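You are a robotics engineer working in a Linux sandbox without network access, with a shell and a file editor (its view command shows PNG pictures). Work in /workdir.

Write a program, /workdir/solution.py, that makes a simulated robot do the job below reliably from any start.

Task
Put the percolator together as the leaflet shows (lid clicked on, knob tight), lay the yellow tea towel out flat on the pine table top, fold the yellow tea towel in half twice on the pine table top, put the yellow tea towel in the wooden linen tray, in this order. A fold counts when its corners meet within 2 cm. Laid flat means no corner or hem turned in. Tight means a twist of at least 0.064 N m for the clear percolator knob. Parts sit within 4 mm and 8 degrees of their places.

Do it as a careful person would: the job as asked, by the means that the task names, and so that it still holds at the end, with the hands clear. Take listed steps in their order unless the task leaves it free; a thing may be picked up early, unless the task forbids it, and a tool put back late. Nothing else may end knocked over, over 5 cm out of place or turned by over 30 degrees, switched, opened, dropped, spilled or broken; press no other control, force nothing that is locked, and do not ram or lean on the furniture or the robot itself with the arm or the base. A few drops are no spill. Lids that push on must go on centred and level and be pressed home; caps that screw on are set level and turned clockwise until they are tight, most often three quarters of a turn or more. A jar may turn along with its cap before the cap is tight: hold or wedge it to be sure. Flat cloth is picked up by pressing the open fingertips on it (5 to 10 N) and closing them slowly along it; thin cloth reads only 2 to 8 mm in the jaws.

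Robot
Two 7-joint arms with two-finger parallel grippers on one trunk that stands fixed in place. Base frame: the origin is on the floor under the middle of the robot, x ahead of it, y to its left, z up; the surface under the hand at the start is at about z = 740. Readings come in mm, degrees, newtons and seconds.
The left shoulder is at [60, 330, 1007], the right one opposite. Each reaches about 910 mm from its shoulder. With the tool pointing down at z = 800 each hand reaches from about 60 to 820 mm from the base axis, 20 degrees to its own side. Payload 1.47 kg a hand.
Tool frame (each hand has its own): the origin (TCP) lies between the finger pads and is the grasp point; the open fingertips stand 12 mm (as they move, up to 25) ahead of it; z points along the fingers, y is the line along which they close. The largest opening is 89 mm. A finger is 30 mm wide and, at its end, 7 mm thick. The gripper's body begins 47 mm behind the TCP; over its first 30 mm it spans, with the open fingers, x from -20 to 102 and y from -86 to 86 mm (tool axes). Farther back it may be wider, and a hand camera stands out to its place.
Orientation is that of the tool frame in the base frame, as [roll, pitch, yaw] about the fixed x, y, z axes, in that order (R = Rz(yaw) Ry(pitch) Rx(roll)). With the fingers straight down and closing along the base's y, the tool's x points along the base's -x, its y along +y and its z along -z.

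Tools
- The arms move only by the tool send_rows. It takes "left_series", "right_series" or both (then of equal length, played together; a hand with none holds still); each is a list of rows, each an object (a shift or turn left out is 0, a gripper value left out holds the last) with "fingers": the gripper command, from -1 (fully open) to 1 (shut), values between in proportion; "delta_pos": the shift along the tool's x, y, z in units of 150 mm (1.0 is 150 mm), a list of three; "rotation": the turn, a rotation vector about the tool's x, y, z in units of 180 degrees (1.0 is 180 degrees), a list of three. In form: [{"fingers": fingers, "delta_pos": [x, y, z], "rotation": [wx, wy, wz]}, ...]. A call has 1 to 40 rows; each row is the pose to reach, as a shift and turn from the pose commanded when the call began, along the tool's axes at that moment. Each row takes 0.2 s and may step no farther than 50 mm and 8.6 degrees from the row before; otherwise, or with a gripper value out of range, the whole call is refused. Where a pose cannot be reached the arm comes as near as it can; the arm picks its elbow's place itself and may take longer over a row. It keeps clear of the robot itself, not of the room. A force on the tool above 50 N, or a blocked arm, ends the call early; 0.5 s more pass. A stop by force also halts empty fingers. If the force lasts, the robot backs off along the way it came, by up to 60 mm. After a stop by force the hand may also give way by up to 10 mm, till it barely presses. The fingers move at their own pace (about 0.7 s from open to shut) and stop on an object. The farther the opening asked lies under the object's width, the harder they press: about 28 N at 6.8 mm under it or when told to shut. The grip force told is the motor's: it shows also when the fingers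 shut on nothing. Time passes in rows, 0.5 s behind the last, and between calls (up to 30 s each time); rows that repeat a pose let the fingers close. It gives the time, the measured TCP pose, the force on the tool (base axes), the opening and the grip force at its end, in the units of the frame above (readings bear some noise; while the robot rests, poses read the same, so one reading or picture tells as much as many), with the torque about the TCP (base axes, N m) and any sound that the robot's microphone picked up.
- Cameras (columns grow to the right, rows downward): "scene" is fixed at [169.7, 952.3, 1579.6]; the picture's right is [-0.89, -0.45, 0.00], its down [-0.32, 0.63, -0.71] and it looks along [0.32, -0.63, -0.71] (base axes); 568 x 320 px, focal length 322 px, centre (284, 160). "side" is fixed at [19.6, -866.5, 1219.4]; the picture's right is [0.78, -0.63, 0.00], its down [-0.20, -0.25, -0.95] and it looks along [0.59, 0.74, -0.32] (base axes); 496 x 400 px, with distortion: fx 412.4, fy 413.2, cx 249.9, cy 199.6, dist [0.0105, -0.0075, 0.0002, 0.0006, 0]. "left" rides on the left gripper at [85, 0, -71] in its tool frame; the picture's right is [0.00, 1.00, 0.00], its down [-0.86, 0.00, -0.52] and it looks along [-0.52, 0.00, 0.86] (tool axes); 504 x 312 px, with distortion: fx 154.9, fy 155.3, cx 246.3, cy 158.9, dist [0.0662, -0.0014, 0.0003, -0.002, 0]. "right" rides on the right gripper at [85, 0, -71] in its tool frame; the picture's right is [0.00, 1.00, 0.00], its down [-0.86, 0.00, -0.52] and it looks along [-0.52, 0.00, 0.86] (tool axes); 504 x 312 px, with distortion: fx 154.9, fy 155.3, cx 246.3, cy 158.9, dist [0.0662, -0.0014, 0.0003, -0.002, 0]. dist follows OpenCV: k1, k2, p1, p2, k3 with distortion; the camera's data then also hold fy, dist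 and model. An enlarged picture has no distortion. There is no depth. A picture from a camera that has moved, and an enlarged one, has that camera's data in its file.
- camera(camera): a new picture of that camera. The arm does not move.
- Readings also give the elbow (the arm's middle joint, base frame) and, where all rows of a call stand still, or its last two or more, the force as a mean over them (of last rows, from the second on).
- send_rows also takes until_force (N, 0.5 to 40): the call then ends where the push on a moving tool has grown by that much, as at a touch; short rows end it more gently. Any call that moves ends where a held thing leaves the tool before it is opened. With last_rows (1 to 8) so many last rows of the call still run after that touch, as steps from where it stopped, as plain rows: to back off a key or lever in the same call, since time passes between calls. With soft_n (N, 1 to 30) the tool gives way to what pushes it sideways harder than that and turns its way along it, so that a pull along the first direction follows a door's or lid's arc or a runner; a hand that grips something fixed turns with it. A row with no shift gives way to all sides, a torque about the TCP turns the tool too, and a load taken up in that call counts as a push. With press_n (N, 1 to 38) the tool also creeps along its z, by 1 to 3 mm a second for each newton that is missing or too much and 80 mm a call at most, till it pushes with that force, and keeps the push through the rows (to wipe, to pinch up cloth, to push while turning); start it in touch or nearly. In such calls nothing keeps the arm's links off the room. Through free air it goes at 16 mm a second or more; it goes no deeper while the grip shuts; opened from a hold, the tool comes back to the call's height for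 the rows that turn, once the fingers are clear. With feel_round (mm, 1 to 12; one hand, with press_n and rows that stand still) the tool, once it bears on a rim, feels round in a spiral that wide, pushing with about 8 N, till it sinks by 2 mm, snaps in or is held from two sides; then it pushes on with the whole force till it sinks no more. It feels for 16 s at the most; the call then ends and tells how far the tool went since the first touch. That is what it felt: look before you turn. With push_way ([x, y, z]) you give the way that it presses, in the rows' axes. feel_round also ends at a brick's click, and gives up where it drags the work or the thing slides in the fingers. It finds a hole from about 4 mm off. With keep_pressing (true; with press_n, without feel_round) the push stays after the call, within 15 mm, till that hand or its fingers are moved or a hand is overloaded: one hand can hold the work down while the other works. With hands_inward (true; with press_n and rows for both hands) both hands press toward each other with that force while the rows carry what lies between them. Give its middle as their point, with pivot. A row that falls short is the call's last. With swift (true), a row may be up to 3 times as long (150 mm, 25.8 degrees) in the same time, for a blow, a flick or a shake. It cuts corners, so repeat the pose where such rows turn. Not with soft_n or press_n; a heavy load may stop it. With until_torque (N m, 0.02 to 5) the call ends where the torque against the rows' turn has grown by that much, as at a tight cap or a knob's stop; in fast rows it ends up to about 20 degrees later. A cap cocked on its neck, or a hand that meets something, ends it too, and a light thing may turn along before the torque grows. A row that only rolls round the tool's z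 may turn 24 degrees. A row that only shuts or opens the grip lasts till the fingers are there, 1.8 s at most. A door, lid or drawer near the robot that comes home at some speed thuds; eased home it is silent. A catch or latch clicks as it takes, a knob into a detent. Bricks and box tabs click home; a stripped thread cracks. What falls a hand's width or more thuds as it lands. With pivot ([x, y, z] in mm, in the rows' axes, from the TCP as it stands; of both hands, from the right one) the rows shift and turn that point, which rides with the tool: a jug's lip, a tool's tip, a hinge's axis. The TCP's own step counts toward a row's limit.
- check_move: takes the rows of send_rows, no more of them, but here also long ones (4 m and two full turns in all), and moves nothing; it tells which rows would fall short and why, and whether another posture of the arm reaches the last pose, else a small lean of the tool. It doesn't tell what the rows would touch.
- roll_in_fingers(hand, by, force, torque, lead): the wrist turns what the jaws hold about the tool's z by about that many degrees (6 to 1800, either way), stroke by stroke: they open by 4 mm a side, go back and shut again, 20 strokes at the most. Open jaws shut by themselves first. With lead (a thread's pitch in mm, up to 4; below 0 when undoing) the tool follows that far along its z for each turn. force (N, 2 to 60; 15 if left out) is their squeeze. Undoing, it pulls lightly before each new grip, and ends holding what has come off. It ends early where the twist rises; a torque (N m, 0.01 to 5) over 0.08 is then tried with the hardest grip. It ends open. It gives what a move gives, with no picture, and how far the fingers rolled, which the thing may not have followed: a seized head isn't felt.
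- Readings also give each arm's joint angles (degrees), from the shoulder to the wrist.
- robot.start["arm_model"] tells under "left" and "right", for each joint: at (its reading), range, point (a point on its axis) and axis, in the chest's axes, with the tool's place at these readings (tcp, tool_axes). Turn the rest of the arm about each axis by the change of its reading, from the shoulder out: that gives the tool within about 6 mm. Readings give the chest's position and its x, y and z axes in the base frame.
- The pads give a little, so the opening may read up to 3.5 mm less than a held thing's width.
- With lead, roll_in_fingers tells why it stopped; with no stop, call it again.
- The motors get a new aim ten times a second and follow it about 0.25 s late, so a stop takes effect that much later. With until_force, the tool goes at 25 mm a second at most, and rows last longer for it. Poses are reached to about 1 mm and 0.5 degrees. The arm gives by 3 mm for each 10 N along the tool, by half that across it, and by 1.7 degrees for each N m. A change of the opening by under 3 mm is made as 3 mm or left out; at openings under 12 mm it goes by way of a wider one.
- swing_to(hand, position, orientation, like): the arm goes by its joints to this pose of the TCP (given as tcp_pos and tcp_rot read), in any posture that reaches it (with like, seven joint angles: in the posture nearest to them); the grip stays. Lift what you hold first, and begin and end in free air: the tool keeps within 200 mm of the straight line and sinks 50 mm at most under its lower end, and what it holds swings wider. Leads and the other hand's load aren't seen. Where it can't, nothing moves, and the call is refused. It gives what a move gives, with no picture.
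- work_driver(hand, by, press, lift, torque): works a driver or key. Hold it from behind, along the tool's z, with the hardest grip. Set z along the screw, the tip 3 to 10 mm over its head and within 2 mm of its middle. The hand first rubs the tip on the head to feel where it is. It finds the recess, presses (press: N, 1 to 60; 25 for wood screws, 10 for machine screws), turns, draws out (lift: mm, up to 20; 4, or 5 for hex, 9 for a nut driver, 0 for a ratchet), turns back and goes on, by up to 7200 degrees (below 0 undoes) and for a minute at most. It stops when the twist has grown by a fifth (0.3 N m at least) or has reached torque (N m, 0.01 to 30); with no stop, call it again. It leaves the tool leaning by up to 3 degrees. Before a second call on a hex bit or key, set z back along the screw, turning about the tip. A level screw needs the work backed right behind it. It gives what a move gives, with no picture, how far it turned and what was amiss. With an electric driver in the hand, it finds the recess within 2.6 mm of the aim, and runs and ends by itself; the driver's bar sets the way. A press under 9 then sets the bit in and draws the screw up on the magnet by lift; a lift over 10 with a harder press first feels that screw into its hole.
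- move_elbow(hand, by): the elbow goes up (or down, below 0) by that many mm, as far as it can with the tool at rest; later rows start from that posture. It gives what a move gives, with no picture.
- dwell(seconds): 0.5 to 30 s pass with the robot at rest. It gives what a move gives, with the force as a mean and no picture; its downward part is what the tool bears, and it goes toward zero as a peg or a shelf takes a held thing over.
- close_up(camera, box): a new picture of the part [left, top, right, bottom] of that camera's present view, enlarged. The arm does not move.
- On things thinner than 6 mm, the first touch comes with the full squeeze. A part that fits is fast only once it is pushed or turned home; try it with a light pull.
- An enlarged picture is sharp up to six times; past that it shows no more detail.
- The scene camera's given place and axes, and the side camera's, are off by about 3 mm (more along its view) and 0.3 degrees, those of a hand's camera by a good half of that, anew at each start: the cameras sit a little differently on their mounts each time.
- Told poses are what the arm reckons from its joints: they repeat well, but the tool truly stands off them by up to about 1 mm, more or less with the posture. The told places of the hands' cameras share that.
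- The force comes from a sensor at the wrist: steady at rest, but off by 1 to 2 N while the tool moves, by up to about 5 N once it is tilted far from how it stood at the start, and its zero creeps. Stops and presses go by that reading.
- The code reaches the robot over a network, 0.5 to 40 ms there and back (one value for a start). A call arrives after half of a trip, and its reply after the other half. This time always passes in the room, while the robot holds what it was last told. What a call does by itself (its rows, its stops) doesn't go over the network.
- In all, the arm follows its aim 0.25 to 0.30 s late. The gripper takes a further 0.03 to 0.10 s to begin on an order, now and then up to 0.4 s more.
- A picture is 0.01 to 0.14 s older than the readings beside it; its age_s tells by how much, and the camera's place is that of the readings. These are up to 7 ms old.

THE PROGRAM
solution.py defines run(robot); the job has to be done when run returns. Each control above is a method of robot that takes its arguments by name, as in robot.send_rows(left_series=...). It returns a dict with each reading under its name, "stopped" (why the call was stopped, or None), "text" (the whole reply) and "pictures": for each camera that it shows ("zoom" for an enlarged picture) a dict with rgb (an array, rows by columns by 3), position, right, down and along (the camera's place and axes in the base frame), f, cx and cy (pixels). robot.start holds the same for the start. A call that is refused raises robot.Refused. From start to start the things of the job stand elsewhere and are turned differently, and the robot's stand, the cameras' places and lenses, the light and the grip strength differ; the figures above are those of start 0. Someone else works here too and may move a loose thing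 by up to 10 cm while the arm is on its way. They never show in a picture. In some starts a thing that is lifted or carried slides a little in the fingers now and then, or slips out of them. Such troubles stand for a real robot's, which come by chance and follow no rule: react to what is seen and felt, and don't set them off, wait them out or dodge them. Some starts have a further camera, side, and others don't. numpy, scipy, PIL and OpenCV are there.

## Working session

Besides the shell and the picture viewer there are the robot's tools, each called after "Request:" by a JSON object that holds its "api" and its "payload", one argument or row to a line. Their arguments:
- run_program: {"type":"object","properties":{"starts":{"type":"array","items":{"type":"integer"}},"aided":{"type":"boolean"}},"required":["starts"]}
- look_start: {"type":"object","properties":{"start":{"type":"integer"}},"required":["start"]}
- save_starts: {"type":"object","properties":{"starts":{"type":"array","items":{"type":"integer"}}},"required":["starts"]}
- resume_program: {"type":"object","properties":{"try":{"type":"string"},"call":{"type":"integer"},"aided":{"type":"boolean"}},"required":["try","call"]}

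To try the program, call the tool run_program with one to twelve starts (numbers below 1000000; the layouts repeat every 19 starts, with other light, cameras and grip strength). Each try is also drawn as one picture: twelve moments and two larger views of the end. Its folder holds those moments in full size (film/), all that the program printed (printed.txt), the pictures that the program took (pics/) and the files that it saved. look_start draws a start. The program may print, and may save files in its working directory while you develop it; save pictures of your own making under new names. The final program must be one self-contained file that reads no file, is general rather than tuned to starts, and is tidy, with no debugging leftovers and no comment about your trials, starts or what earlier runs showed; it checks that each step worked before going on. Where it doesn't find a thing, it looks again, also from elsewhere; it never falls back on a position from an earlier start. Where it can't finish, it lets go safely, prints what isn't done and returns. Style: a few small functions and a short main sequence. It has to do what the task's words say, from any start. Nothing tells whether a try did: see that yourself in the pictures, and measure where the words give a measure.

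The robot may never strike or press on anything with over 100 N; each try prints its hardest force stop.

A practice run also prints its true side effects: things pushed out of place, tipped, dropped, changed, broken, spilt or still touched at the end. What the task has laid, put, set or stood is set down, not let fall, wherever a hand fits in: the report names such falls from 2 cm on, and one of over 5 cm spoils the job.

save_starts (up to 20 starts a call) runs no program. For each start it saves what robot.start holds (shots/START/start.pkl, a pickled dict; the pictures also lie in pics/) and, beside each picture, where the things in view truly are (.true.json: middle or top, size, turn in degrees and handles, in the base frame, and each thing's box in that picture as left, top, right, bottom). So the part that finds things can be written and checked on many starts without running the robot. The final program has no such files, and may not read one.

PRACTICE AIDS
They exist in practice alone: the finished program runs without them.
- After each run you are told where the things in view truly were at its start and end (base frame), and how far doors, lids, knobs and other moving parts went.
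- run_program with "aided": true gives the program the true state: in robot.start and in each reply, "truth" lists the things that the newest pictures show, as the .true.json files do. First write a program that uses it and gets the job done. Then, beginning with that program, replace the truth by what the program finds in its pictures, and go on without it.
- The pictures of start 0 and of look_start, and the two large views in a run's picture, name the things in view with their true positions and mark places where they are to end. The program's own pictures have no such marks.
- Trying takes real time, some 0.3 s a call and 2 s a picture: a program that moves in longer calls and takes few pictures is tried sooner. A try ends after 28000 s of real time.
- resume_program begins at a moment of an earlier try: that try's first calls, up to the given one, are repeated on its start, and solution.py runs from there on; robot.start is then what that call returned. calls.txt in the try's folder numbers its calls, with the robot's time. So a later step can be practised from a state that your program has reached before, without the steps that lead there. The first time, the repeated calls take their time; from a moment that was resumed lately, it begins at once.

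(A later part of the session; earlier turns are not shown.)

```bash
cd /workdir; cat dev/p2_view.py dev/p4_towel_see.py dev/p6_towel.py
```

```text
# ---------------------------------------------------------------- pictures

class View:
    """A picture with its camera."""

    def __init__(self, picture, shift):
        self.rgb = picture["rgb"]
        self.eye = np.array(picture["position"], float) + shift
        self.axes = np.array([picture["right"], picture["down"], picture["along"]], float)
        self.focal = np.array([picture["f"], picture.get("fy", picture["f"])], float)
        self.centre = np.array([picture["cx"], picture["cy"]], float)
        self.dist = np.array(picture.get("dist", np.zeros(5)), float)
        self.size = np.array(self.rgb.shape[1::-1])

    def project(self, points):
        local = (np.asarray(points, float) - self.eye) @ self.axes.T
        depth = np.maximum(local[..., 2], 1e-3)
        x, y = local[..., 0] / depth, local[..., 1] / depth
        k1, k2, p1, p2, _ = self.dist
        r2 = np.minimum(x * x + y * y, 9.0)
        gain = 1 + k1 * r2 + k2 * r2 * r2
        bent = np.stack([x * gain + 2 * p1 * x * y + p2 * (r2 + 2 * x * x),
                         y * gain + p1 * (r2 + 2 * y * y) + 2 * p2 * x * y], -1)
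        return bent * self.focal + self.centre - 0.5

    def rays(self, pixels):
        flat = (np.asarray(pixels, float).reshape(-1, 1, 2) + 0.5 - self.centre) / self.focal
        flat = cv2.undistortPoints(flat, np.eye(3), self.dist).reshape(-1, 2)
        return np.c_[flat, np.ones(len(flat))] @ self.axes

    def on_level(self, pixels, z):
        rays = self.rays(pixels)
        return self.eye + rays * ((z - self.eye[2]) / rays[:, 2:])

    def box_round(self, points):
        """The part of the picture that holds these points."""
        pixels = self.project(points).reshape(-1, 2)
        low = np.clip(pixels.min(0), 0, self.size - 30)
        return [int(round(edge)) for edge in np.r_[low, np.clip(pixels.max(0), low + 30, self.size)]]


def patch(low, high, z):
    return np.array([[x, y, z] for x in (low[0], high[0]) for y in (low[1], high[1])])


def circle(middle, radius):
    return middle + np.c_[radius * toward(np.arange(0, 360, 30)).T, np.zeros(12)]


def tints(rgb, blur=0.8):
    """Redness, yellowness and brightness, as logarithms: a change of light only shifts them."""
    light = np.log(cv2.GaussianBlur(rgb.astype(np.float32), (0, 0), blur) + 4.0)
    return light[..., 0] - light[..., 1], light[..., 1] - light[..., 2], light[..., 1]


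def disc(radius):
    size = 2 * int(round(radius)) + 1
    return cv2.getStructuringElement(cv2.MORPH_ELLIPSE, (size, size))


def morph(mask, how, radius):
    return cv2.morphologyEx(mask.astype(np.uint8), how, disc(radius)) > 0


def largest(mask, weight=None):
    labels, count = ndimage.label(mask)
    if not count:
        return mask
    return labels == 1 + np.argmax(ndimage.sum(mask if weight is None else weight, labels, range(1, count + 1)))


class Plan:
    """What some views show of a level, drawn from above; rows run along x, columns along y."""

    def __init__(self, views, low, high, z, cell=1.0):
        self.low, self.cell = np.array(low, float), cell
        self.xy = np.stack(np.meshgrid(*[np.arange(a, b, cell) for a, b in zip(low, high)], indexing="ij"), -1)
        points = np.dstack([self.xy, np.full(self.xy.shape[:2], z)])
        self.rgb = np.zeros(self.xy.shape[:2] + (3,), np.uint8)
        self.seen = np.zeros(self.xy.shape[:2], bool)
        for view in views:
            pixels = view.project(points).astype(np.float32)
            inside = ((pixels >= 0) & (pixels <= view.size - 1)).all(-1)
            self.rgb[inside] = cv2.remap(view.rgb, pixels, None, cv2.INTER_LINEAR)[inside]
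            self.seen |= inside

    def outline(self, mask):
        """The mask's border, anticlockwise, a point for each millimetre."""
        loops, _ = cv2.findContours(mask.astype(np.uint8), cv2.RETR_EXTERNAL, cv2.CHAIN_APPROX_NONE)
        loop = max(loops, key=len)[:, 0, ::-1] * self.cell + self.low
        loop = ndimage.gaussian_filter1d(loop, 1.5, axis=0, mode="wrap")
        if cv2.contourArea(loop.astype(np.float32), oriented=True) < 0:
            loop = loop[::-1]
        run = np.r_[0, np.cumsum(np.linalg.norm(np.diff(loop, axis=0), axis=1))]
        return np.stack([np.interp(np.arange(0, run[-1]), run, c) for c in loop.T], -1)


# ---------------------------------------------------------------- seeing the towel

LONG, SHORT = 435.0, 340.0
Tip = collections.namedtuple("Tip", "point inward angle")


def local_mean(values, where, reach):
    """The mean of the values round each cell, over the marked cells alone."""
    where = where.astype(np.float32)
    total, weight = 1e-6 * np.median(values[where > 0]), 1e-6
    for width, share in ((reach, 1.0), (3 * reach, 0.01)):
        total = total + share * cv2.GaussianBlur(values * where, (0, 0), width)
        weight = weight + share * cv2.GaussianBlur(where, (0, 0), width)
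    return total / weight


def towel_mask(plan, allowed):
    """Where the plan shows the towel.

    Its yellow squares are plain to tell; the white and the pale ones are told from the wood
    by the squares and the wood next to them, so that shadows and glare do no harm."""
    red, yellow, bright = tints(plan.rgb)
    usable = plan.seen & allowed & (red > -0.2)
    woody = usable & (red > 0.12) & (yellow > 0.2) & (yellow < 0.8)
    if woody.sum() < 500:
        return np.zeros_like(usable)
    red0, yellow0, bright0 = (np.median(c[woody]) for c in (red, yellow, bright))
    gold = usable & (yellow > yellow0 + 0.33) & (red < red0 + 0.2) & (bright > bright0 - 0.8)
    gold = morph(gold, cv2.MORPH_OPEN, 2)
    between = morph(gold, cv2.MORPH_CLOSE, 20)
    white = morph(between & (yellow < yellow0 - 0.18), cv2.MORPH_ERODE, 2)
    pale = morph(morph(gold | white, cv2.MORPH_CLOSE, 12) & (np.abs(yellow - yellow0) < 0.18), cv2.MORPH_ERODE, 2)
    if not white.any() or not pale.any():
        return largest(gold)
    tone = red - 0.3 * bright - 0.5 * yellow
    white_tint, pale_tone = local_mean(yellow, white, 12), local_mean(tone, pale, 9)
    lit = bright > local_mean(bright, gold, 12) - 0.1
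    reach = ndimage.distance_transform_edt(~gold)
    mask = reach < 24
    for _ in range(3):
        wood = usable & (bright > bright0 - 0.7) & ~morph(mask, cv2.MORPH_DILATE, 4)
        wood_tint, wood_tone = local_mean(yellow, wood, 9), local_mean(tone, wood, 9)
        white = lit & (yellow < (white_tint + wood_tint) / 2) & (yellow < white_tint + 0.2)
        pale = tone < (pale_tone + np.maximum(wood_tone, pale_tone + 0.1)) / 2
        mask = gold | usable & (reach < 36) & (white | pale)
        mask = ndimage.binary_fill_holes(morph(mask, cv2.MORPH_CLOSE, 3))
        mask = largest(morph(mask, cv2.MORPH_OPEN, 2), gold)
    return mask


def tips_of(outline, arm=32):
    """The outline's pointed places."""
    back, ahead = np.roll(outline, arm, 0) - outline, np.roll(outline, -arm, 0) - outline
    angle = (np.degrees(np.arctan2(back[:, 1], back[:, 0]) - np.arctan2(ahead[:, 1], ahead[:, 0]))) % 360
    tips = []
    for i in np.flatnonzero((angle == ndimage.minimum_filter1d(angle, arm + 1, mode="wrap")) & (angle < 140)):
        sides = [outline[(i + way * np.arange(7, arm + 12)) % len(outline)] for way in (1, -1)]
        ways = [unit(s[len(s) // 2:].mean(0) - s[:len(s) // 2].mean(0)) for s in sides]
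        point, opening = outline[i], (heading(ways[1]) - heading(ways[0])) % 360
        if 50 < opening < 130:
            run = np.linalg.solve(np.c_[ways[0], -ways[1]], sides[1].mean(0) - sides[0].mean(0))
            meeting = sides[0].mean(0) + run[0] * ways[0]
            point = meeting if norm(meeting - point) < 9 else point
        tips.append(Tip(point, heading(ways[0]) + opening / 2, opening))
    return tips


def corners_of(outline):
    """Where the outline's four sides meet: near left, near right, far right, far left."""
    box = cv2.boxPoints(cv2.minAreaRect(outline.astype(np.float32)))
    box = box[np.argsort([(heading(p - box.mean(0)) - 90) % 360 for p in box])]
    lines = []
    for a, b in zip(box, np.roll(box, -1, 0)):
        along, inward = ((outline - a) @ toward(heading(b - a) + turn) for turn in (0, 90))
        side = outline[(np.abs(along / norm(b - a) - 0.5) < 0.38) & (inward < 35)]
        if len(side) < 30:
            return box
        dx, dy, x, y = cv2.fitLine(side.astype(np.float32), cv2.DIST_HUBER, 0, 0.01, 0.01).ravel()
        lines.append([-dy, dx, dx * y - dy * x])
    pairs = np.stack([np.roll(lines, 1, 0), lines], 1)
    return np.linalg.solve(pairs[..., :2], pairs[..., 2:])[..., 0]


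class Sight:
    """The towel as it lies: its outline, its tips, and the way its checks run."""

    def __init__(self, plan, allowed):
        self.plan, self.mask = plan, towel_mask(plan, allowed)
        if self.mask.sum() < 3000:
            raise Failed("the towel was not found")
        self.outline = plan.outline(self.mask)
        self.corners = corners_of(self.outline)
        inside = morph(allowed & plan.seen, cv2.MORPH_ERODE, 4)
        inside[[0, -1]] = inside[:, [0, -1]] = False
        inside = morph(inside, cv2.MORPH_ERODE, 3)
        self.tips = [tip for tip in tips_of(self.outline) if self.at(inside, tip.point)]
        down, across = np.gradient(tints(plan.rgb, 1.5)[1])
        slope = (down + 1j * across) * morph(self.mask, cv2.MORPH_ERODE, 4)
        fourfold = slope ** 4 / (np.abs(slope) ** 2 + 1e-9)
        fourfold = ndimage.gaussian_filter(fourfold.real, 9) + 1j * ndimage.gaussian_filter(fourfold.imag, 9)
        self.grain = self.mask * fourfold / (np.abs(fourfold) + 1e-12)

    def at(self, field, points):
        cells = np.clip(np.rint(points - self.plan.low).astype(int), 0, np.array(field.shape) - 1)
        return field[cells[..., 0], cells[..., 1]]

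    def with_grain(self, points, direction):
        """1 where the checks at these points run along this direction, -1 where they run aslant."""
        return float(np.mean(self.at(self.grain, points) * np.exp(-4j * np.radians(direction))).real)

    def squareness(self, tip):
        """How much a tip looks like one of the towel's own corners, up to 1."""
        return self.with_grain(tip.point + 28 * toward(tip.inward), tip.inward + 45) - abs(tip.angle - 90) / 45

    def is_box(self, width, depth, slack):
        """Whether it lies square before the robot with this size, nothing missing and nothing sticking out."""
        sides = np.roll(self.corners, -1, 0) - self.corners
        sizes = np.linalg.norm(sides, axis=1) - [width, depth, width, depth]
        askew = max(abs(wrap(heading(side), 90.0)) for side in sides)
        shape = self.corners.astype(np.float32)
        stray = max(abs(cv2.pointPolygonTest(shape, point.tolist(), True)) for point in self.outline[::3])
        missing = np.linalg.norm(self.outline[:, None] - self.corners, axis=2).min(0).max()
        log('   box', width, depth, 'sizes', sizes, 'askew', round(askew), 'stray', round(stray, 1), 'missing', round(missing, 1)) if np.abs(sizes).max() < 50 else 0  #DBG
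        return max(np.abs(sizes).max(), stray, missing) < slack and askew < 15

    def long_hems(self):
        """Pairs of tips that a long hem on top seems to join: (score, left tip, right tip, way into the cloth)."""
        found = []
        for a, b in itertools.permutations(self.tips, 2):
            run = b.point - a.point
            if run[1] < 0 and 350 < norm(run) < 460:
                normal = toward(heading(run) + 90)
                normal *= np.sign(normal @ (toward(a.inward) + toward(b.inward)))
                strip = a.point + np.linspace(0.12, 0.88, 30)[:, None] * run + 24 * normal
                ends = sum(max(0.0, self.squareness(tip)) for tip in (a, b))
                found.append((self.with_grain(strip, heading(run)) - abs(norm(run) - LONG) / 400 + 0.1 * ends,
                              a, b, heading(normal)))
        return sorted(found, key=lambda hem: -hem[0])


# ---------------------------------------------------------------- handling the towel

BITE = 31.0
Spot = collections.namedtuple("Spot", "pose gap shift")


def tip_spot(tip):
    """A grip across a pointed place, with a finger on each side of it."""
    return Spot(pose(tip.point + 26 * toward(tip.inward), TABLE + fingertip(80), tip.inward), 80.0, np.zeros(2))


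def top_spot(tip):
    """A grip of the top layer alone, a little way in from a pointed place."""
    return Spot(pose(tip.point + 48 * toward(tip.inward), TABLE + fingertip(44), tip.inward + 90), 44.0, np.zeros(2))


def edge_spot(point, inward, bite=BITE, thickness=1.3):
    """A grip of an edge: one finger holds the cloth down, the other comes along the table and scoops it up."""
    gap, way = bite + 7.0, toward(inward)
    tilt = thickness / (gap + 7)
    middle = point + (bite - gap / 2 - tilt * fingertip(gap)) * way
    return Spot(pose(middle, TABLE + fingertip(gap), inward + 90, np.degrees(tilt) * way), gap, (gap / 2 - 1) * way)


class Towel:
    """Both hands' work on the towel, within the clear part of the table from `low` to `high`."""

    def __init__(self, arms, low, high):
        self.arms, self.low, self.high = arms, np.array(low, float), np.array(high, float)
        self.mid = (self.low + self.high) / 2
        self.near_hem = max(self.low[0] + 15.0, min(self.high[0] - 372.0, 290.0))
        self.level_yaw, self.tried, self.hangs = {}, [], 0

    def usable(self, hand, xy, yaw):
        """The nearest yaw that the wrist can take there."""
        return self.arms.yaw_for(hand, xy, np.clip(self.arms.wrist(hand, xy, yaw), -165.0, 165.0))

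    def park(self, *hands):
        goals = {h: pose((330, 450 * SIDE[h]), TABLE + 340, 70 * SIDE[h]) for h in hands}
        self.arms.travel(goals, TABLE + 260, gap=OPEN)
        for hand, goal in goals.items():
            self.arms.swing(hand, goal)

    def sight(self, low, high):
        plan = Plan([self.arms.picture("left", patch(low, high, TABLE))], low, high, TABLE + 2)
        sight = Sight(plan, (plan.xy[..., 0] > self.low[0] + 2) & (plan.xy[..., 0] < self.high[0] - 2))
        draw(self, sight)  #DBG
        return sight

    def look(self, across=0.0):
        xy = np.array([self.low[0] + 210.0, max(self.mid[1] + across, -40.0)])
        self.arms.travel({"left": pose(xy, TABLE + 380, self.usable("left", xy, 0.0), (-8, 0))}, TABLE + 260, gap=OPEN)
        return self.sight(self.low - [10, 40], self.high + [10, 40])

    def facing(self, hand, spot, span):
        """The spot, turned so that the wrist can later point the cloth's `span` at the other hand."""
        turn = wrap(-90.0 * SIDE[hand] - span)

        def strain(p):
            beyond = max(0.0, abs(self.arms.wrist(hand, p, p[3])) - 165.0)
            return 50 * beyond + abs(SIDE[hand] * (p[3] + turn) - 60.0)

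        best = min((turned(spot.pose, 180.0 * k) for k in range(-4, 5)), key=strain)
        self.level_yaw[hand] = best[3] + turn
        return spot._replace(pose=best)

    def pinch(self, spots):
        arms = self.arms
        self.tried += [spot.pose[:2] for spot in spots.values()]
        if arms.travel({h: raised(s.pose, 60) for h, s in spots.items()}, TABLE + 200):
            raise Failed("the towel is out of reach")
        for hand, spot in spots.items():
            arms.fingers([hand], spot.gap)
        arms.move({h: raised(s.pose, 25) for h, s in spots.items()}, speed=100)
        arms.move({h: raised(s.pose, 2) for h, s in spots.items()}, speed=25, until_force=7)
        series = {h + "_series": arms.rows(h, [arms.aim[h]] * 4, [None] * 4) for h in spots}
        arms.call("send_rows", spots, **series, press_n=7)
        arms.work_fingers({h: (s.gap, 0.0, s.shift) for h, s in spots.items()}, 7)
        say(arms, 'shut', *spots)  #DBG
        self.carry({h: raised(arms.aim[h], 20) for h in spots}, speed=60)

    def carry(self, ways, speed=130.0):
        if self.arms.move(ways, speed=speed):
            raise Failed("the towel could not be carried on")
        if min(self.arms.gap(h) for h in ways) < 0.8:
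            raise Failed("the towel is not in the hand")

    def smooth_out(self, way):
        """Let go, and stroke the pinched-up ends out along this way without touching what lies flat."""
        arms = self.arms
        arms.fingers(HANDS, 21.0)
        ends = {h: shifted(arms.aim[h], 42 * way) for h in HANDS}
        arms.move({h: [end, raised(end, 70)] for h, end in ends.items()}, speed=80)

    def let_go(self):
        """Lower whatever the hands hold, and open them."""
        arms = self.arms
        holding = [h for h in HANDS if 0.8 < arms.gap(h) < 20]
        for hand in holding:
            place = arms.aim[hand]
            if place[2] > TABLE + 70:
                xy = np.clip(place[:2], self.mid - [60, 150], self.mid + [60, 150])
                arms.move({hand: [pose(xy, place[2], self.usable(hand, xy, place[3])),
                                  pose(xy, TABLE + 55, self.usable(hand, xy, place[3]))]})
        arms.fingers(HANDS, 50.0)

    # ---- spreading

    def trail(self):
        """Let the towel hang from the right hand, then draw it over the table: its lowest corner comes last."""
        arms = self.arms

        def at(across, height, lean):
            xy = np.array([self.low[0] + 200.0, self.mid[1] + across])
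            return pose(xy, TABLE + height, self.usable("right", xy, -30.0), lean * unit(xy - arms.shoulder["right"]))

        self.carry({"right": [raised(arms.aim["right"], 200), at(190, 570, 55)]}, speed=200)
        arms.wait(1.0)
        self.carry({"right": [at(170, 520, 48), at(-130, 270, 0), at(-250, 230, 0)]})

    def abreast(self, x, height, width, lean=0.0):
        """Poses for the hands side by side."""
        places = {h: np.array([x, self.mid[1] + SIDE[h] * width / 2]) for h in HANDS}
        return {h: pose(xy, TABLE + height, self.usable(h, xy, self.level_yaw[h]), (lean, 0)) for h, xy in places.items()}

    def carry_abreast(self, *stations):
        way = [self.abreast(*station) for station in stations]
        self.carry({h: [poses[h] for poses in way] for h in HANDS})

    def stretch(self, most):
        """Lift the towel between the hands and draw it taut; returns how far apart they get."""
        arms, x = self.arms, self.low[0] + 170.0
        width = min(norm(arms.place("left") - arms.place("right")), 280.0)
        self.carry({h: raised(arms.aim[h], max(0.0, TABLE + 120 - arms.aim[h][2])) for h in HANDS})
        self.carry_abreast((x, 400, width))
        arms.move(self.abreast(x, 400, most), speed=25, until_force=2.0)
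        width = norm(arms.place("left") - arms.place("right"))
        log('WIDTH', round(width), arms.gap('left'), arms.gap('right'), arms.force('left'), [round(arms.aim[h][3]) for h in HANDS])  #DBG
        return width

    def lay(self, width, length):
        """Draw the hanging towel over the table's front edge, and down flat behind it."""
        edge, end = self.low[0], self.near_hem + length
        self.carry_abreast((edge - 15, 380, width, -22), (edge - 15, length - 28, width, -22), (edge + 140, 130, width),
                           (end - 40, 50, width), (end, 31, width))
        self.smooth_out(toward(0))

    def lay_by_hem(self, sight, left, right, inward):
        """Take a long hem by its ends and lay the towel down from it."""
        spots = {}
        for hand, tip, other in (("left", left, right), ("right", right, left)):
            along, spot = heading(other.point - tip.point), tip_spot(tip)
            if sight.squareness(tip) > 0.4:
                swing = 45.0 * np.sign(wrap(inward - along))
                spot = edge_spot(tip.point + 16 * toward(tip.inward - swing), tip.inward + swing)
            spots[hand] = self.facing(hand, spot, along)
        log('HEM', [round(s.gap) for s in spots.values()], round(inward))  #DBG
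        self.pinch(spots)
        self.lay(self.stretch(LONG) - 6, SHORT - BITE)

    def lay_by_diagonal(self, sight):
        """Hang the towel from a tip, take the corner that trails, and lay it down from these two."""
        arms = self.arms

        def promise(tip):
            spot = tip_spot(tip).pose[:2]
            used = sum(norm(spot - earlier) < 25 for earlier in self.tried[-3:])
            cramped = max(0.0, spot[0] - self.high[0] + 60) + max(0.0, 210 - norm(spot - arms.shoulder["right"]))
            return sight.squareness(tip) + norm(tip.point - sight.outline.mean(0)) / 100 - 2 * used - cramped / 5

        tip = max(sight.tips, key=promise)
        self.park("left")
        self.hangs += 1
        spot = tip_spot(tip) if self.hangs % 2 else top_spot(tip)
        self.pinch({"right": self.facing("right", spot, tip.inward)})
        self.trail()
        tip = max(self.look(110).tips, key=lambda t: t.point[1])
        if tip.point[1] < arms.place("right")[1] + 200:
            raise Failed("the towel trails too short")
        self.pinch({"left": self.facing("left", tip_spot(tip), tip.inward)})
        self.lay(self.stretch(self.high[1] - self.low[1] - 40) - 12, 260)

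    def spread(self, sight):
        hems = sight.long_hems()
        if hems and hems[0][0] > 0.7:
            self.lay_by_hem(sight, *hems[0][1:])
        else:
            self.lay_by_diagonal(sight)

    # ---- folding

    def fold_toward(self, sight):
        """Bring the far hem onto the near one."""
        near_left, near_right, far_right, far_left = sight.corners
        across = unit(far_right - far_left)
        starts = {"left": far_left + 16 * across, "right": far_right - 16 * across}
        ends = {"left": near_left + 16 * across, "right": near_right - 16 * across}
        way = unit(near_left + near_right - far_left - far_right)
        spots = {h: self.facing(h, edge_spot(starts[h], heading(way)), -90 * SIDE[h]) for h in HANDS}
        self.pinch(spots)

        def at(hand, run, height, lean):
            place = starts[hand] + run / SHORT * (ends[hand] - starts[hand])
            return pose(place - 25 * np.radians(lean) * way, TABLE + 25 + height, spots[hand].pose[3], lean * way)

        stations = ((65, 36, 0), (SHORT / 2, SHORT / 2 - 36, 0), (SHORT - 62, 38, 15), (SHORT - BITE + F1, 9, 15))
        self.carry({h: [at(h, *station) for station in stations] for h in HANDS}, speed=80)
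        self.smooth_out(way)

    def fold_across(self, sight):
        """Bring the left end onto the right one, with one hand behind the other."""
        def stand(end, way, run, height):
            """The left hand at the loose corners and the right one at the crease, leaning apart."""
            back = toward(heading(way) + 90)
            return {h: pose(end + run * way + inset * back, TABLE + 25 + height, heading(back) + yaw, lean * back)
                    for h, inset, yaw, lean in (("left", 12, 0, 3), ("right", 160, -180, -3))}

        def carry(*stands):
            self.carry({h: [s[h] for s in stands] for h in HANDS}, speed=80)

        start, end = sight.corners[:2]
        way, bite = unit(end - start), BITE + 4
        spots = {}
        for hand, p in stand(start, way, 0, 0).items():
            spot = edge_spot(p[:2], heading(way), bite, 0.8)
            spots[hand] = spot._replace(pose=np.r_[spot.pose[:3], p[3], spot.pose[4:] + p[4:]])
        self.arms.travel({"left": pose((300, 330), TABLE + 260, 0)}, TABLE + 260)
        self.pinch(spots)
        drag = max(0.0, -190 - end[1])
        carry(stand(start, way, 125, 120), stand(start, way, LONG / 2 - 95 - drag - min(drag, 40), 150),
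              stand(start, way, LONG / 2 - drag, LONG / 2 - 45))
        below = self.arms.place("left")[1] - 50
        corners = self.sight(np.array([self.low[0], below - 260]), np.array([self.near_hem + 260, below])).corners
        end, way = corners[1], unit(corners[1] - corners[0])
        carry(stand(end, way, -80, 50), stand(end, way, F2 - bite, 15))
        self.smooth_out(way)
        self.arms.move({h: shifted(raised(self.arms.aim[h], 100), (0, 150 * SIDE[h])) for h in HANDS})

    def put_in(self, sight, middle, yaw):
        """Take the folded towel by its spine, draw it over the tray's far wall and down inside."""
        arms, bite = self.arms, 80.0
        near_left, near_right, far_right, far_left = sight.corners
        spine, way = (near_left + far_left) / 2, unit(near_right + far_right - near_left - far_left)
        spot = edge_spot(spine, heading(way), bite, 5.0)
        spot = spot._replace(pose=turned(spot.pose, -180), shift=spot.shift + BIAS * way)
        self.park("left")
        self.pinch({"right": spot})
        length, back = 165.0, toward(yaw + 180)

        def at(run, height):
            return pose(middle + (run - 136.5) * back, TABLE + 31 + height, yaw - 90)

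        lifted = [pose(spine + run * way, TABLE + height, spot.pose[3]) for run, height in ((110, 155), (150, 245))]
        self.carry({"right": lifted + [at(-50, 220)]})
        towel_truth(arms, 'right')  #DBG
        self.carry({"right": [at(-50, length), at(30, length - 10), at(100, 120), at(length - 15, 70),
                              at(length + 12, 35), at(length + 26, 15)]}, speed=80)
        arms.fingers(["right"], [0, 0, 0], press_n=4)
        arms.work_fingers({"right": (10.0, 76.0, 23 * back)}, 4)
        arms.move({"right": raised(arms.aim["right"], 120)}, speed=100)
```

```bash
cd /workdir; cat dev/tw.py dev/e21.py dev/v.py; cat dev/dbg.py; cat ev.py cl.sh
```

```text
_N = [0]
def towel_truth(arms, *cams):
    for c in cams:
        try: arms.robot.camera(camera=c)
        except Exception: continue
    return true_corners(arms)
def true_corners(arms):
    for t in arms.robot.seen:
        if t['name'] == 'yellow tea towel':
            log('   true', np.array(t['own_corners']).astype(int).tolist(), 'open', t['lies_open'], 'top', t['top_z']); return np.array(t['own_corners'])
def draw(tw, S, tag=''):
    plan = S.plan; c = true_corners(tw.arms) if hasattr(tw.arms.robot, 'seen') else None
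    _N[0] += 1
    np.savez_compressed(f'q{_N[0]:02d}_{tag}.npz', rgb=plan.rgb, seen=plan.seen, low=plan.low, zone=np.r_[tw.low, tw.high], true=c if c is not None else np.zeros(0))
    im = plan.rgb.copy()
    q = np.clip(((S.outline - plan.low) / plan.cell).round().astype(int), 0, np.array(im.shape[:2]) - 1); im[q[:, 0], q[:, 1]] = (0, 0, 255)
    px = lambda w: tuple(int(k) for k in ((w[:2] - plan.low) / plan.cell)[::-1])
    for t in S.tips: cv2.line(im, px(t.point), px(t.point + 30 * toward(t.inward)), (255, 0, 0), 2)
    for k in ([] if c is None else c): cv2.circle(im, px(k), 6, (0, 120, 0) if k[2] < 748 else (255, 0, 255), 2)
    hems = S.long_hems(); cv2.polylines(im, [np.array([px(k) for k in S.corners])], True, (255, 0, 255), 1)
    for h in hems[:1]: cv2.line(im, px(h[1].point), px(h[2].point), (0, 255, 255) if h[0] > 0.7 else (90, 90, 90), 2)
    cv2.imwrite(f'p{_N[0]:02d}_{tag}.png', im[::-1, ::-1, ::-1])
    log(f'LOOK{_N[0]}', tag, 'area', round(S.mask.sum() / LONG / SHORT, 3), 'hems', [round(h[0], 2) for h in hems[:3]])
def true_zone(a, robot, move=True):
    T = {t['name']: t for t in robot.start['truth']}
    a.swing('left', pose((380, 330), 1080, 45)); a.swing('right', pose((380, -330), 1080, -45))
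    T.update(truth(robot, 'right', 'left'))
    a.move({'right': pose((430, -50), 1100, -20)}); T.update(truth(robot, 'right'))
    x0 = T['pine table top']['top'][0] - 405
    D = T['draining tray']; ang = np.radians(D['yaw'] + 90)
    left = min(D['centre'][1] - 135 * np.cos(ang) - 105 * abs(np.sin(ang)), T['percolator pot']['centre'][1] - 145)
    width = min(530, left - (T['pine table top']['top'][1] - 497 - 150 + 225))
    L = T['linen box']; c = np.array(L['top'][:2]); ang = L['yaw'] + 90
    g = c + toward(ang - 90) * 109.5
    yaw = a.easy_yaw('right', g, ang, 180, wrist=0)
    if move:
        a.travel({'right': pose(g, 785, yaw)}, 900, gap=45); a.fingers(['right'], 0)
        a.move({'right': pose([x0 + 180, left - width - 222], 786, yaw - ang)}, speed=100); a.fingers(['right'], 45); a.move({'right': raised(a.aim['right'], 120)})
    F = T['percolator leaflet']; c = np.array(F['centre'][:2]); foot = c[0] - 96.5; ang = F['yaw'] + 90
    front = foot - 210 * abs(np.sin(np.radians(ang))); want = x0 + 15 + 375
    if front < want and move:
        goal = min(foot + 40, max(want, foot + 3))
        def at(x, zz): return {h: pose((x, c[1] - 30 + 110 * SIDE[h]), zz, 20 * SIDE[h]) for h in HANDS}
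        x = foot - 140 * abs(np.sin(np.radians(ang))) - 30
        a.travel(at(x, 772), 950, gap=0); a.move(at(goal - 13, 772), speed=50); a.move(at(goal - 30, 950))
        front = goal
    tw = Towel(a, (x0, left - width), (front, left)); log('zone', tw.low, tw.high); tw.tray = np.array([x0 + 180, left - width - 112.5])
    return tw
def jaws(a, h, tag, r=38):
    v = a.picture(h, cube(a.place(h) - [0, 0, 25], r) * [1, 1, 1]); _N[0] += 1
    cv2.imwrite(f'j{_N[0]:02d}_{tag}.png', v.rgb[..., ::-1])
def near_look(tw, h, xy, tag, half=90):
    a = tw.arms; low, high = np.array(xy[:2]) - half, np.array(xy[:2]) + half
    plan = Plan([a.picture(h, patch(low, high, TABLE))], low, high, TABLE + 1, 0.5); c = true_corners(a); _N[0] += 1
    cv2.imwrite(f'j{_N[0]:02d}_{tag}.png', plan.rgb[::-1, ::-1, ::-1]); return c
def rect(S):
    box = cv2.boxPoints(cv2.minAreaRect(S.outline.astype(np.float32)))
    box = box[np.argsort(box[:, 0])]
    near, far = [p[np.argsort(-p[:, 1])] for p in (box[:2], box[2:])]
    def snap(p):
        t = min(S.tips, key=lambda t: norm(t.point - p)); return t.point if norm(t.point - p) < 25 else p
    return np.array([snap(p) for p in (*near, *far)])   # near left, near right, far left, far right
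def side(a, xy, tag, r=150):
    cam = 'side'
    v = View(a.robot.camera(camera=cam)['pictures'][cam], 0); true_corners(a); _N[0] += 1
    cv2.imwrite(f'j{_N[0]:02d}_{tag}.png', a.robot.close_up(camera=cam, box=v.box_round(cube(xy, r) * [1, 1, 1]))['pictures']['zoom']['rgb'][..., ::-1])
def cloth(tw, rounds=9, stage=0):
    a = tw.arms
    tw.park('left', 'right')
    for _ in range(rounds):
        try:
            S = tw.look()
            if S.is_box(LONG, SHORT, 12): log('FOLD1'); stage = 1; tw.fold_toward(S)
            elif stage >= 1 and S.is_box(LONG, SHORT / 2 + 3, 18): log('FOLD2'); stage = 2; tw.fold_across(S)
            elif stage >= 2 and S.is_box(LONG / 2 + 3, SHORT / 2 + 3, 22):
                log('AWAY'); tw.put_in(S, tw.tray, 0.0)
                a.move({'right': pose(tw.tray + [40, 0], TABLE + 260, -20)}); near_look(tw, 'right', tw.tray, 'end', 160); log('DONE', a.now['t']); return
            else: stage = 0; tw.spread(S)
        except Failed as trouble:
            log('TROUBLE', trouble); tw.let_go()
        tw.park('right'); tw.park('left')
    tw.look()
F1 = 8.0; F2 = 7.0; BIAS = 3.0
def run(robot):
    a = Arms(Spy(robot)); cloth(true_zone(a, robot), 8)
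import time as _time, pickle as _pickle
np.set_printoptions(precision=1, suppress=True, linewidth=200)
_T0 = _time.time()
def log(*a):
    with open('log.txt', 'a') as f: print(f'[{_time.time()-_T0:5.0f}]', *a, file=f)
def say(arms, tag, *hands):
    n = arms.now
    for h in hands or HANDS:
        log(tag, 't', n['t'], h[0], arms.pose(h), 'F', arms.force(h), 'gap', arms.gap(h), n[h + '_gripper_force'], 'q', np.array(n[h + '_joint angles']).round(0).astype(int), (n['stopped'] or '')[:90], *[f'{k[:25]}: {str(v)[:110]}' for k, v in n.items() if ('reach' in k and k.startswith(h)) or 'sound' in k or 'hear' in k])
_TRUTH = {}
def truth(robot, *cams):
    for c in cams:
        r = robot.camera(camera=c)
        for t in r.get('truth', []): _TRUTH[t['name']] = t
    return _TRUTH
def corners(robot, cam='scene'):
    _TRUTH.pop('yellow tea towel', None)
    for c in (cam, 'side', 'right', 'left'):
        t = truth(robot, c).get('yellow tea towel')
        if t: break
    log('towel', np.array(t['own_corners']).astype(int).tolist(), 'open', t['lies_open'], 'top', t['top_z'])
    return np.array(t['own_corners'])
def cube(c, r):
    return np.array(c, float) + np.array([[i, j, k] for i in (-1, 1) for j in (-1, 1) for k in (-1, 1)]) * r
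def snap(arms, cam, c, r):
    try:
        v = View(arms.robot.camera(camera=cam)['pictures'][cam]); return arms.robot.close_up(camera=cam, box=v.box_round(cube(c, r)))
    except Exception as e: log('snap', e)
class Spy:
    """Keeps the truth of the newest picture."""
    def __init__(self, robot): self._r = robot; self.seen = []
    def __getattr__(self, k):
        f = getattr(self._r, k)
        if k != 'camera': return f
        def g(**kw):
            r = f(**kw); self.seen = r.get('truth', []); return r
        return g
def knob_truth(a):
    T = truth(a.robot, 'left'); log('    ', [(k[-4:], T[k]['centre'], T[k]['yaw'], T[k]['tilt'], T[k]['foot_top_z'][0]) for k in ('clear percolator knob', 'percolator lid', 'percolator pot') if k in T])
#!/usr/bin/env python3
# ev.py RUN [thumb width] [starts] : one line of events per start + montage m0.png of the plans
import sys,glob,re,cv2,numpy as np
w=int(sys.argv[2]) if len(sys.argv)>2 else 270; rows=[]; per=1900//w
for d in sorted(glob.glob(f'runs/{sys.argv[1]}_start*')):
    s=d.split('start')[1]
    if len(sys.argv)>3 and s not in sys.argv[3].split(','): continue
    o=[]
    for l in open(d+'/log.txt'):
        l=l[8:].strip()
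        if l.startswith('shut'): o.append(l.split()[3]+re.search(r'gap (\S+)',l).group(1))
        elif l.startswith('LOOK'): o.append('|'+l[4:].replace(' area ',' ').replace(' hems ',' ').replace(', ',' ').replace(' []',''))
        elif l.startswith('box'): o.append('<'+re.sub(r'\.\d|sizes|askew|stray|missing','',l[12:]).replace('  ',' ').replace('  ',' ').replace('[ ','[').strip()+'>')
        elif l.startswith('true'):
            c=np.array(eval(l[5:l.index('open')])); s2=np.sort(np.linalg.norm(c[:,None,:2]-c[None,:,:2],axis=2),axis=1)
            if s2[:,3].max()<60: o.append('{4:%d z%d}'%(s2[:,3].max(),np.ptp(c[:,2])))
            elif s2[:,1].max()<45 and s2[:,2].min()>300: o.append('{2:%d}'%s2[:,1].max())
        elif l.startswith('WIDTH'): o.append('W'+'/'.join(l.split()[1:4]))
        elif l[:3].isupper() and l[:3].isalpha(): o.append(re.sub(' +',' ',re.sub(r'array|[(),]|q \[.*?\]|\.\d|stopped in row|send_rows','',l))[:150].replace('the towel ','').replace('TROUBLE is','!').replace('[ ','['))
    print('==',s,' '.join(o))
    ims=[]
    for f in sorted(glob.glob(d+'/p[0-9]*.png')):
        i=cv2.resize(cv2.imread(f),(w,int(w*0.72)),interpolation=cv2.INTER_AREA); cv2.putText(i,s+':'+f.split('/')[-1][1:-4],(2,12),0,0.42,(0,0,0),1); ims.append(i)
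    for k in range(0,len(ims),per): rows.append(np.hstack((ims[k:k+per]+[np.zeros_like(ims[0])]*per)[:per]))
if rows: cv2.imwrite('m0.png',np.vstack(rows))
#!/bin/bash
# cl.sh run start : very compact cloth log
cut -c9- runs/$1_start$2/log.txt | sed 's/ q \[[^]]*\]//; s/  */ /g; s/\[ /[/g; s/stopped in row [0-9]* (\(left\|right\) hand).*/STOP/; s/\.[0-9]\? / /g; s/\], \[/|/g; s/, / /g' | cut -c1-${3:-130}
```

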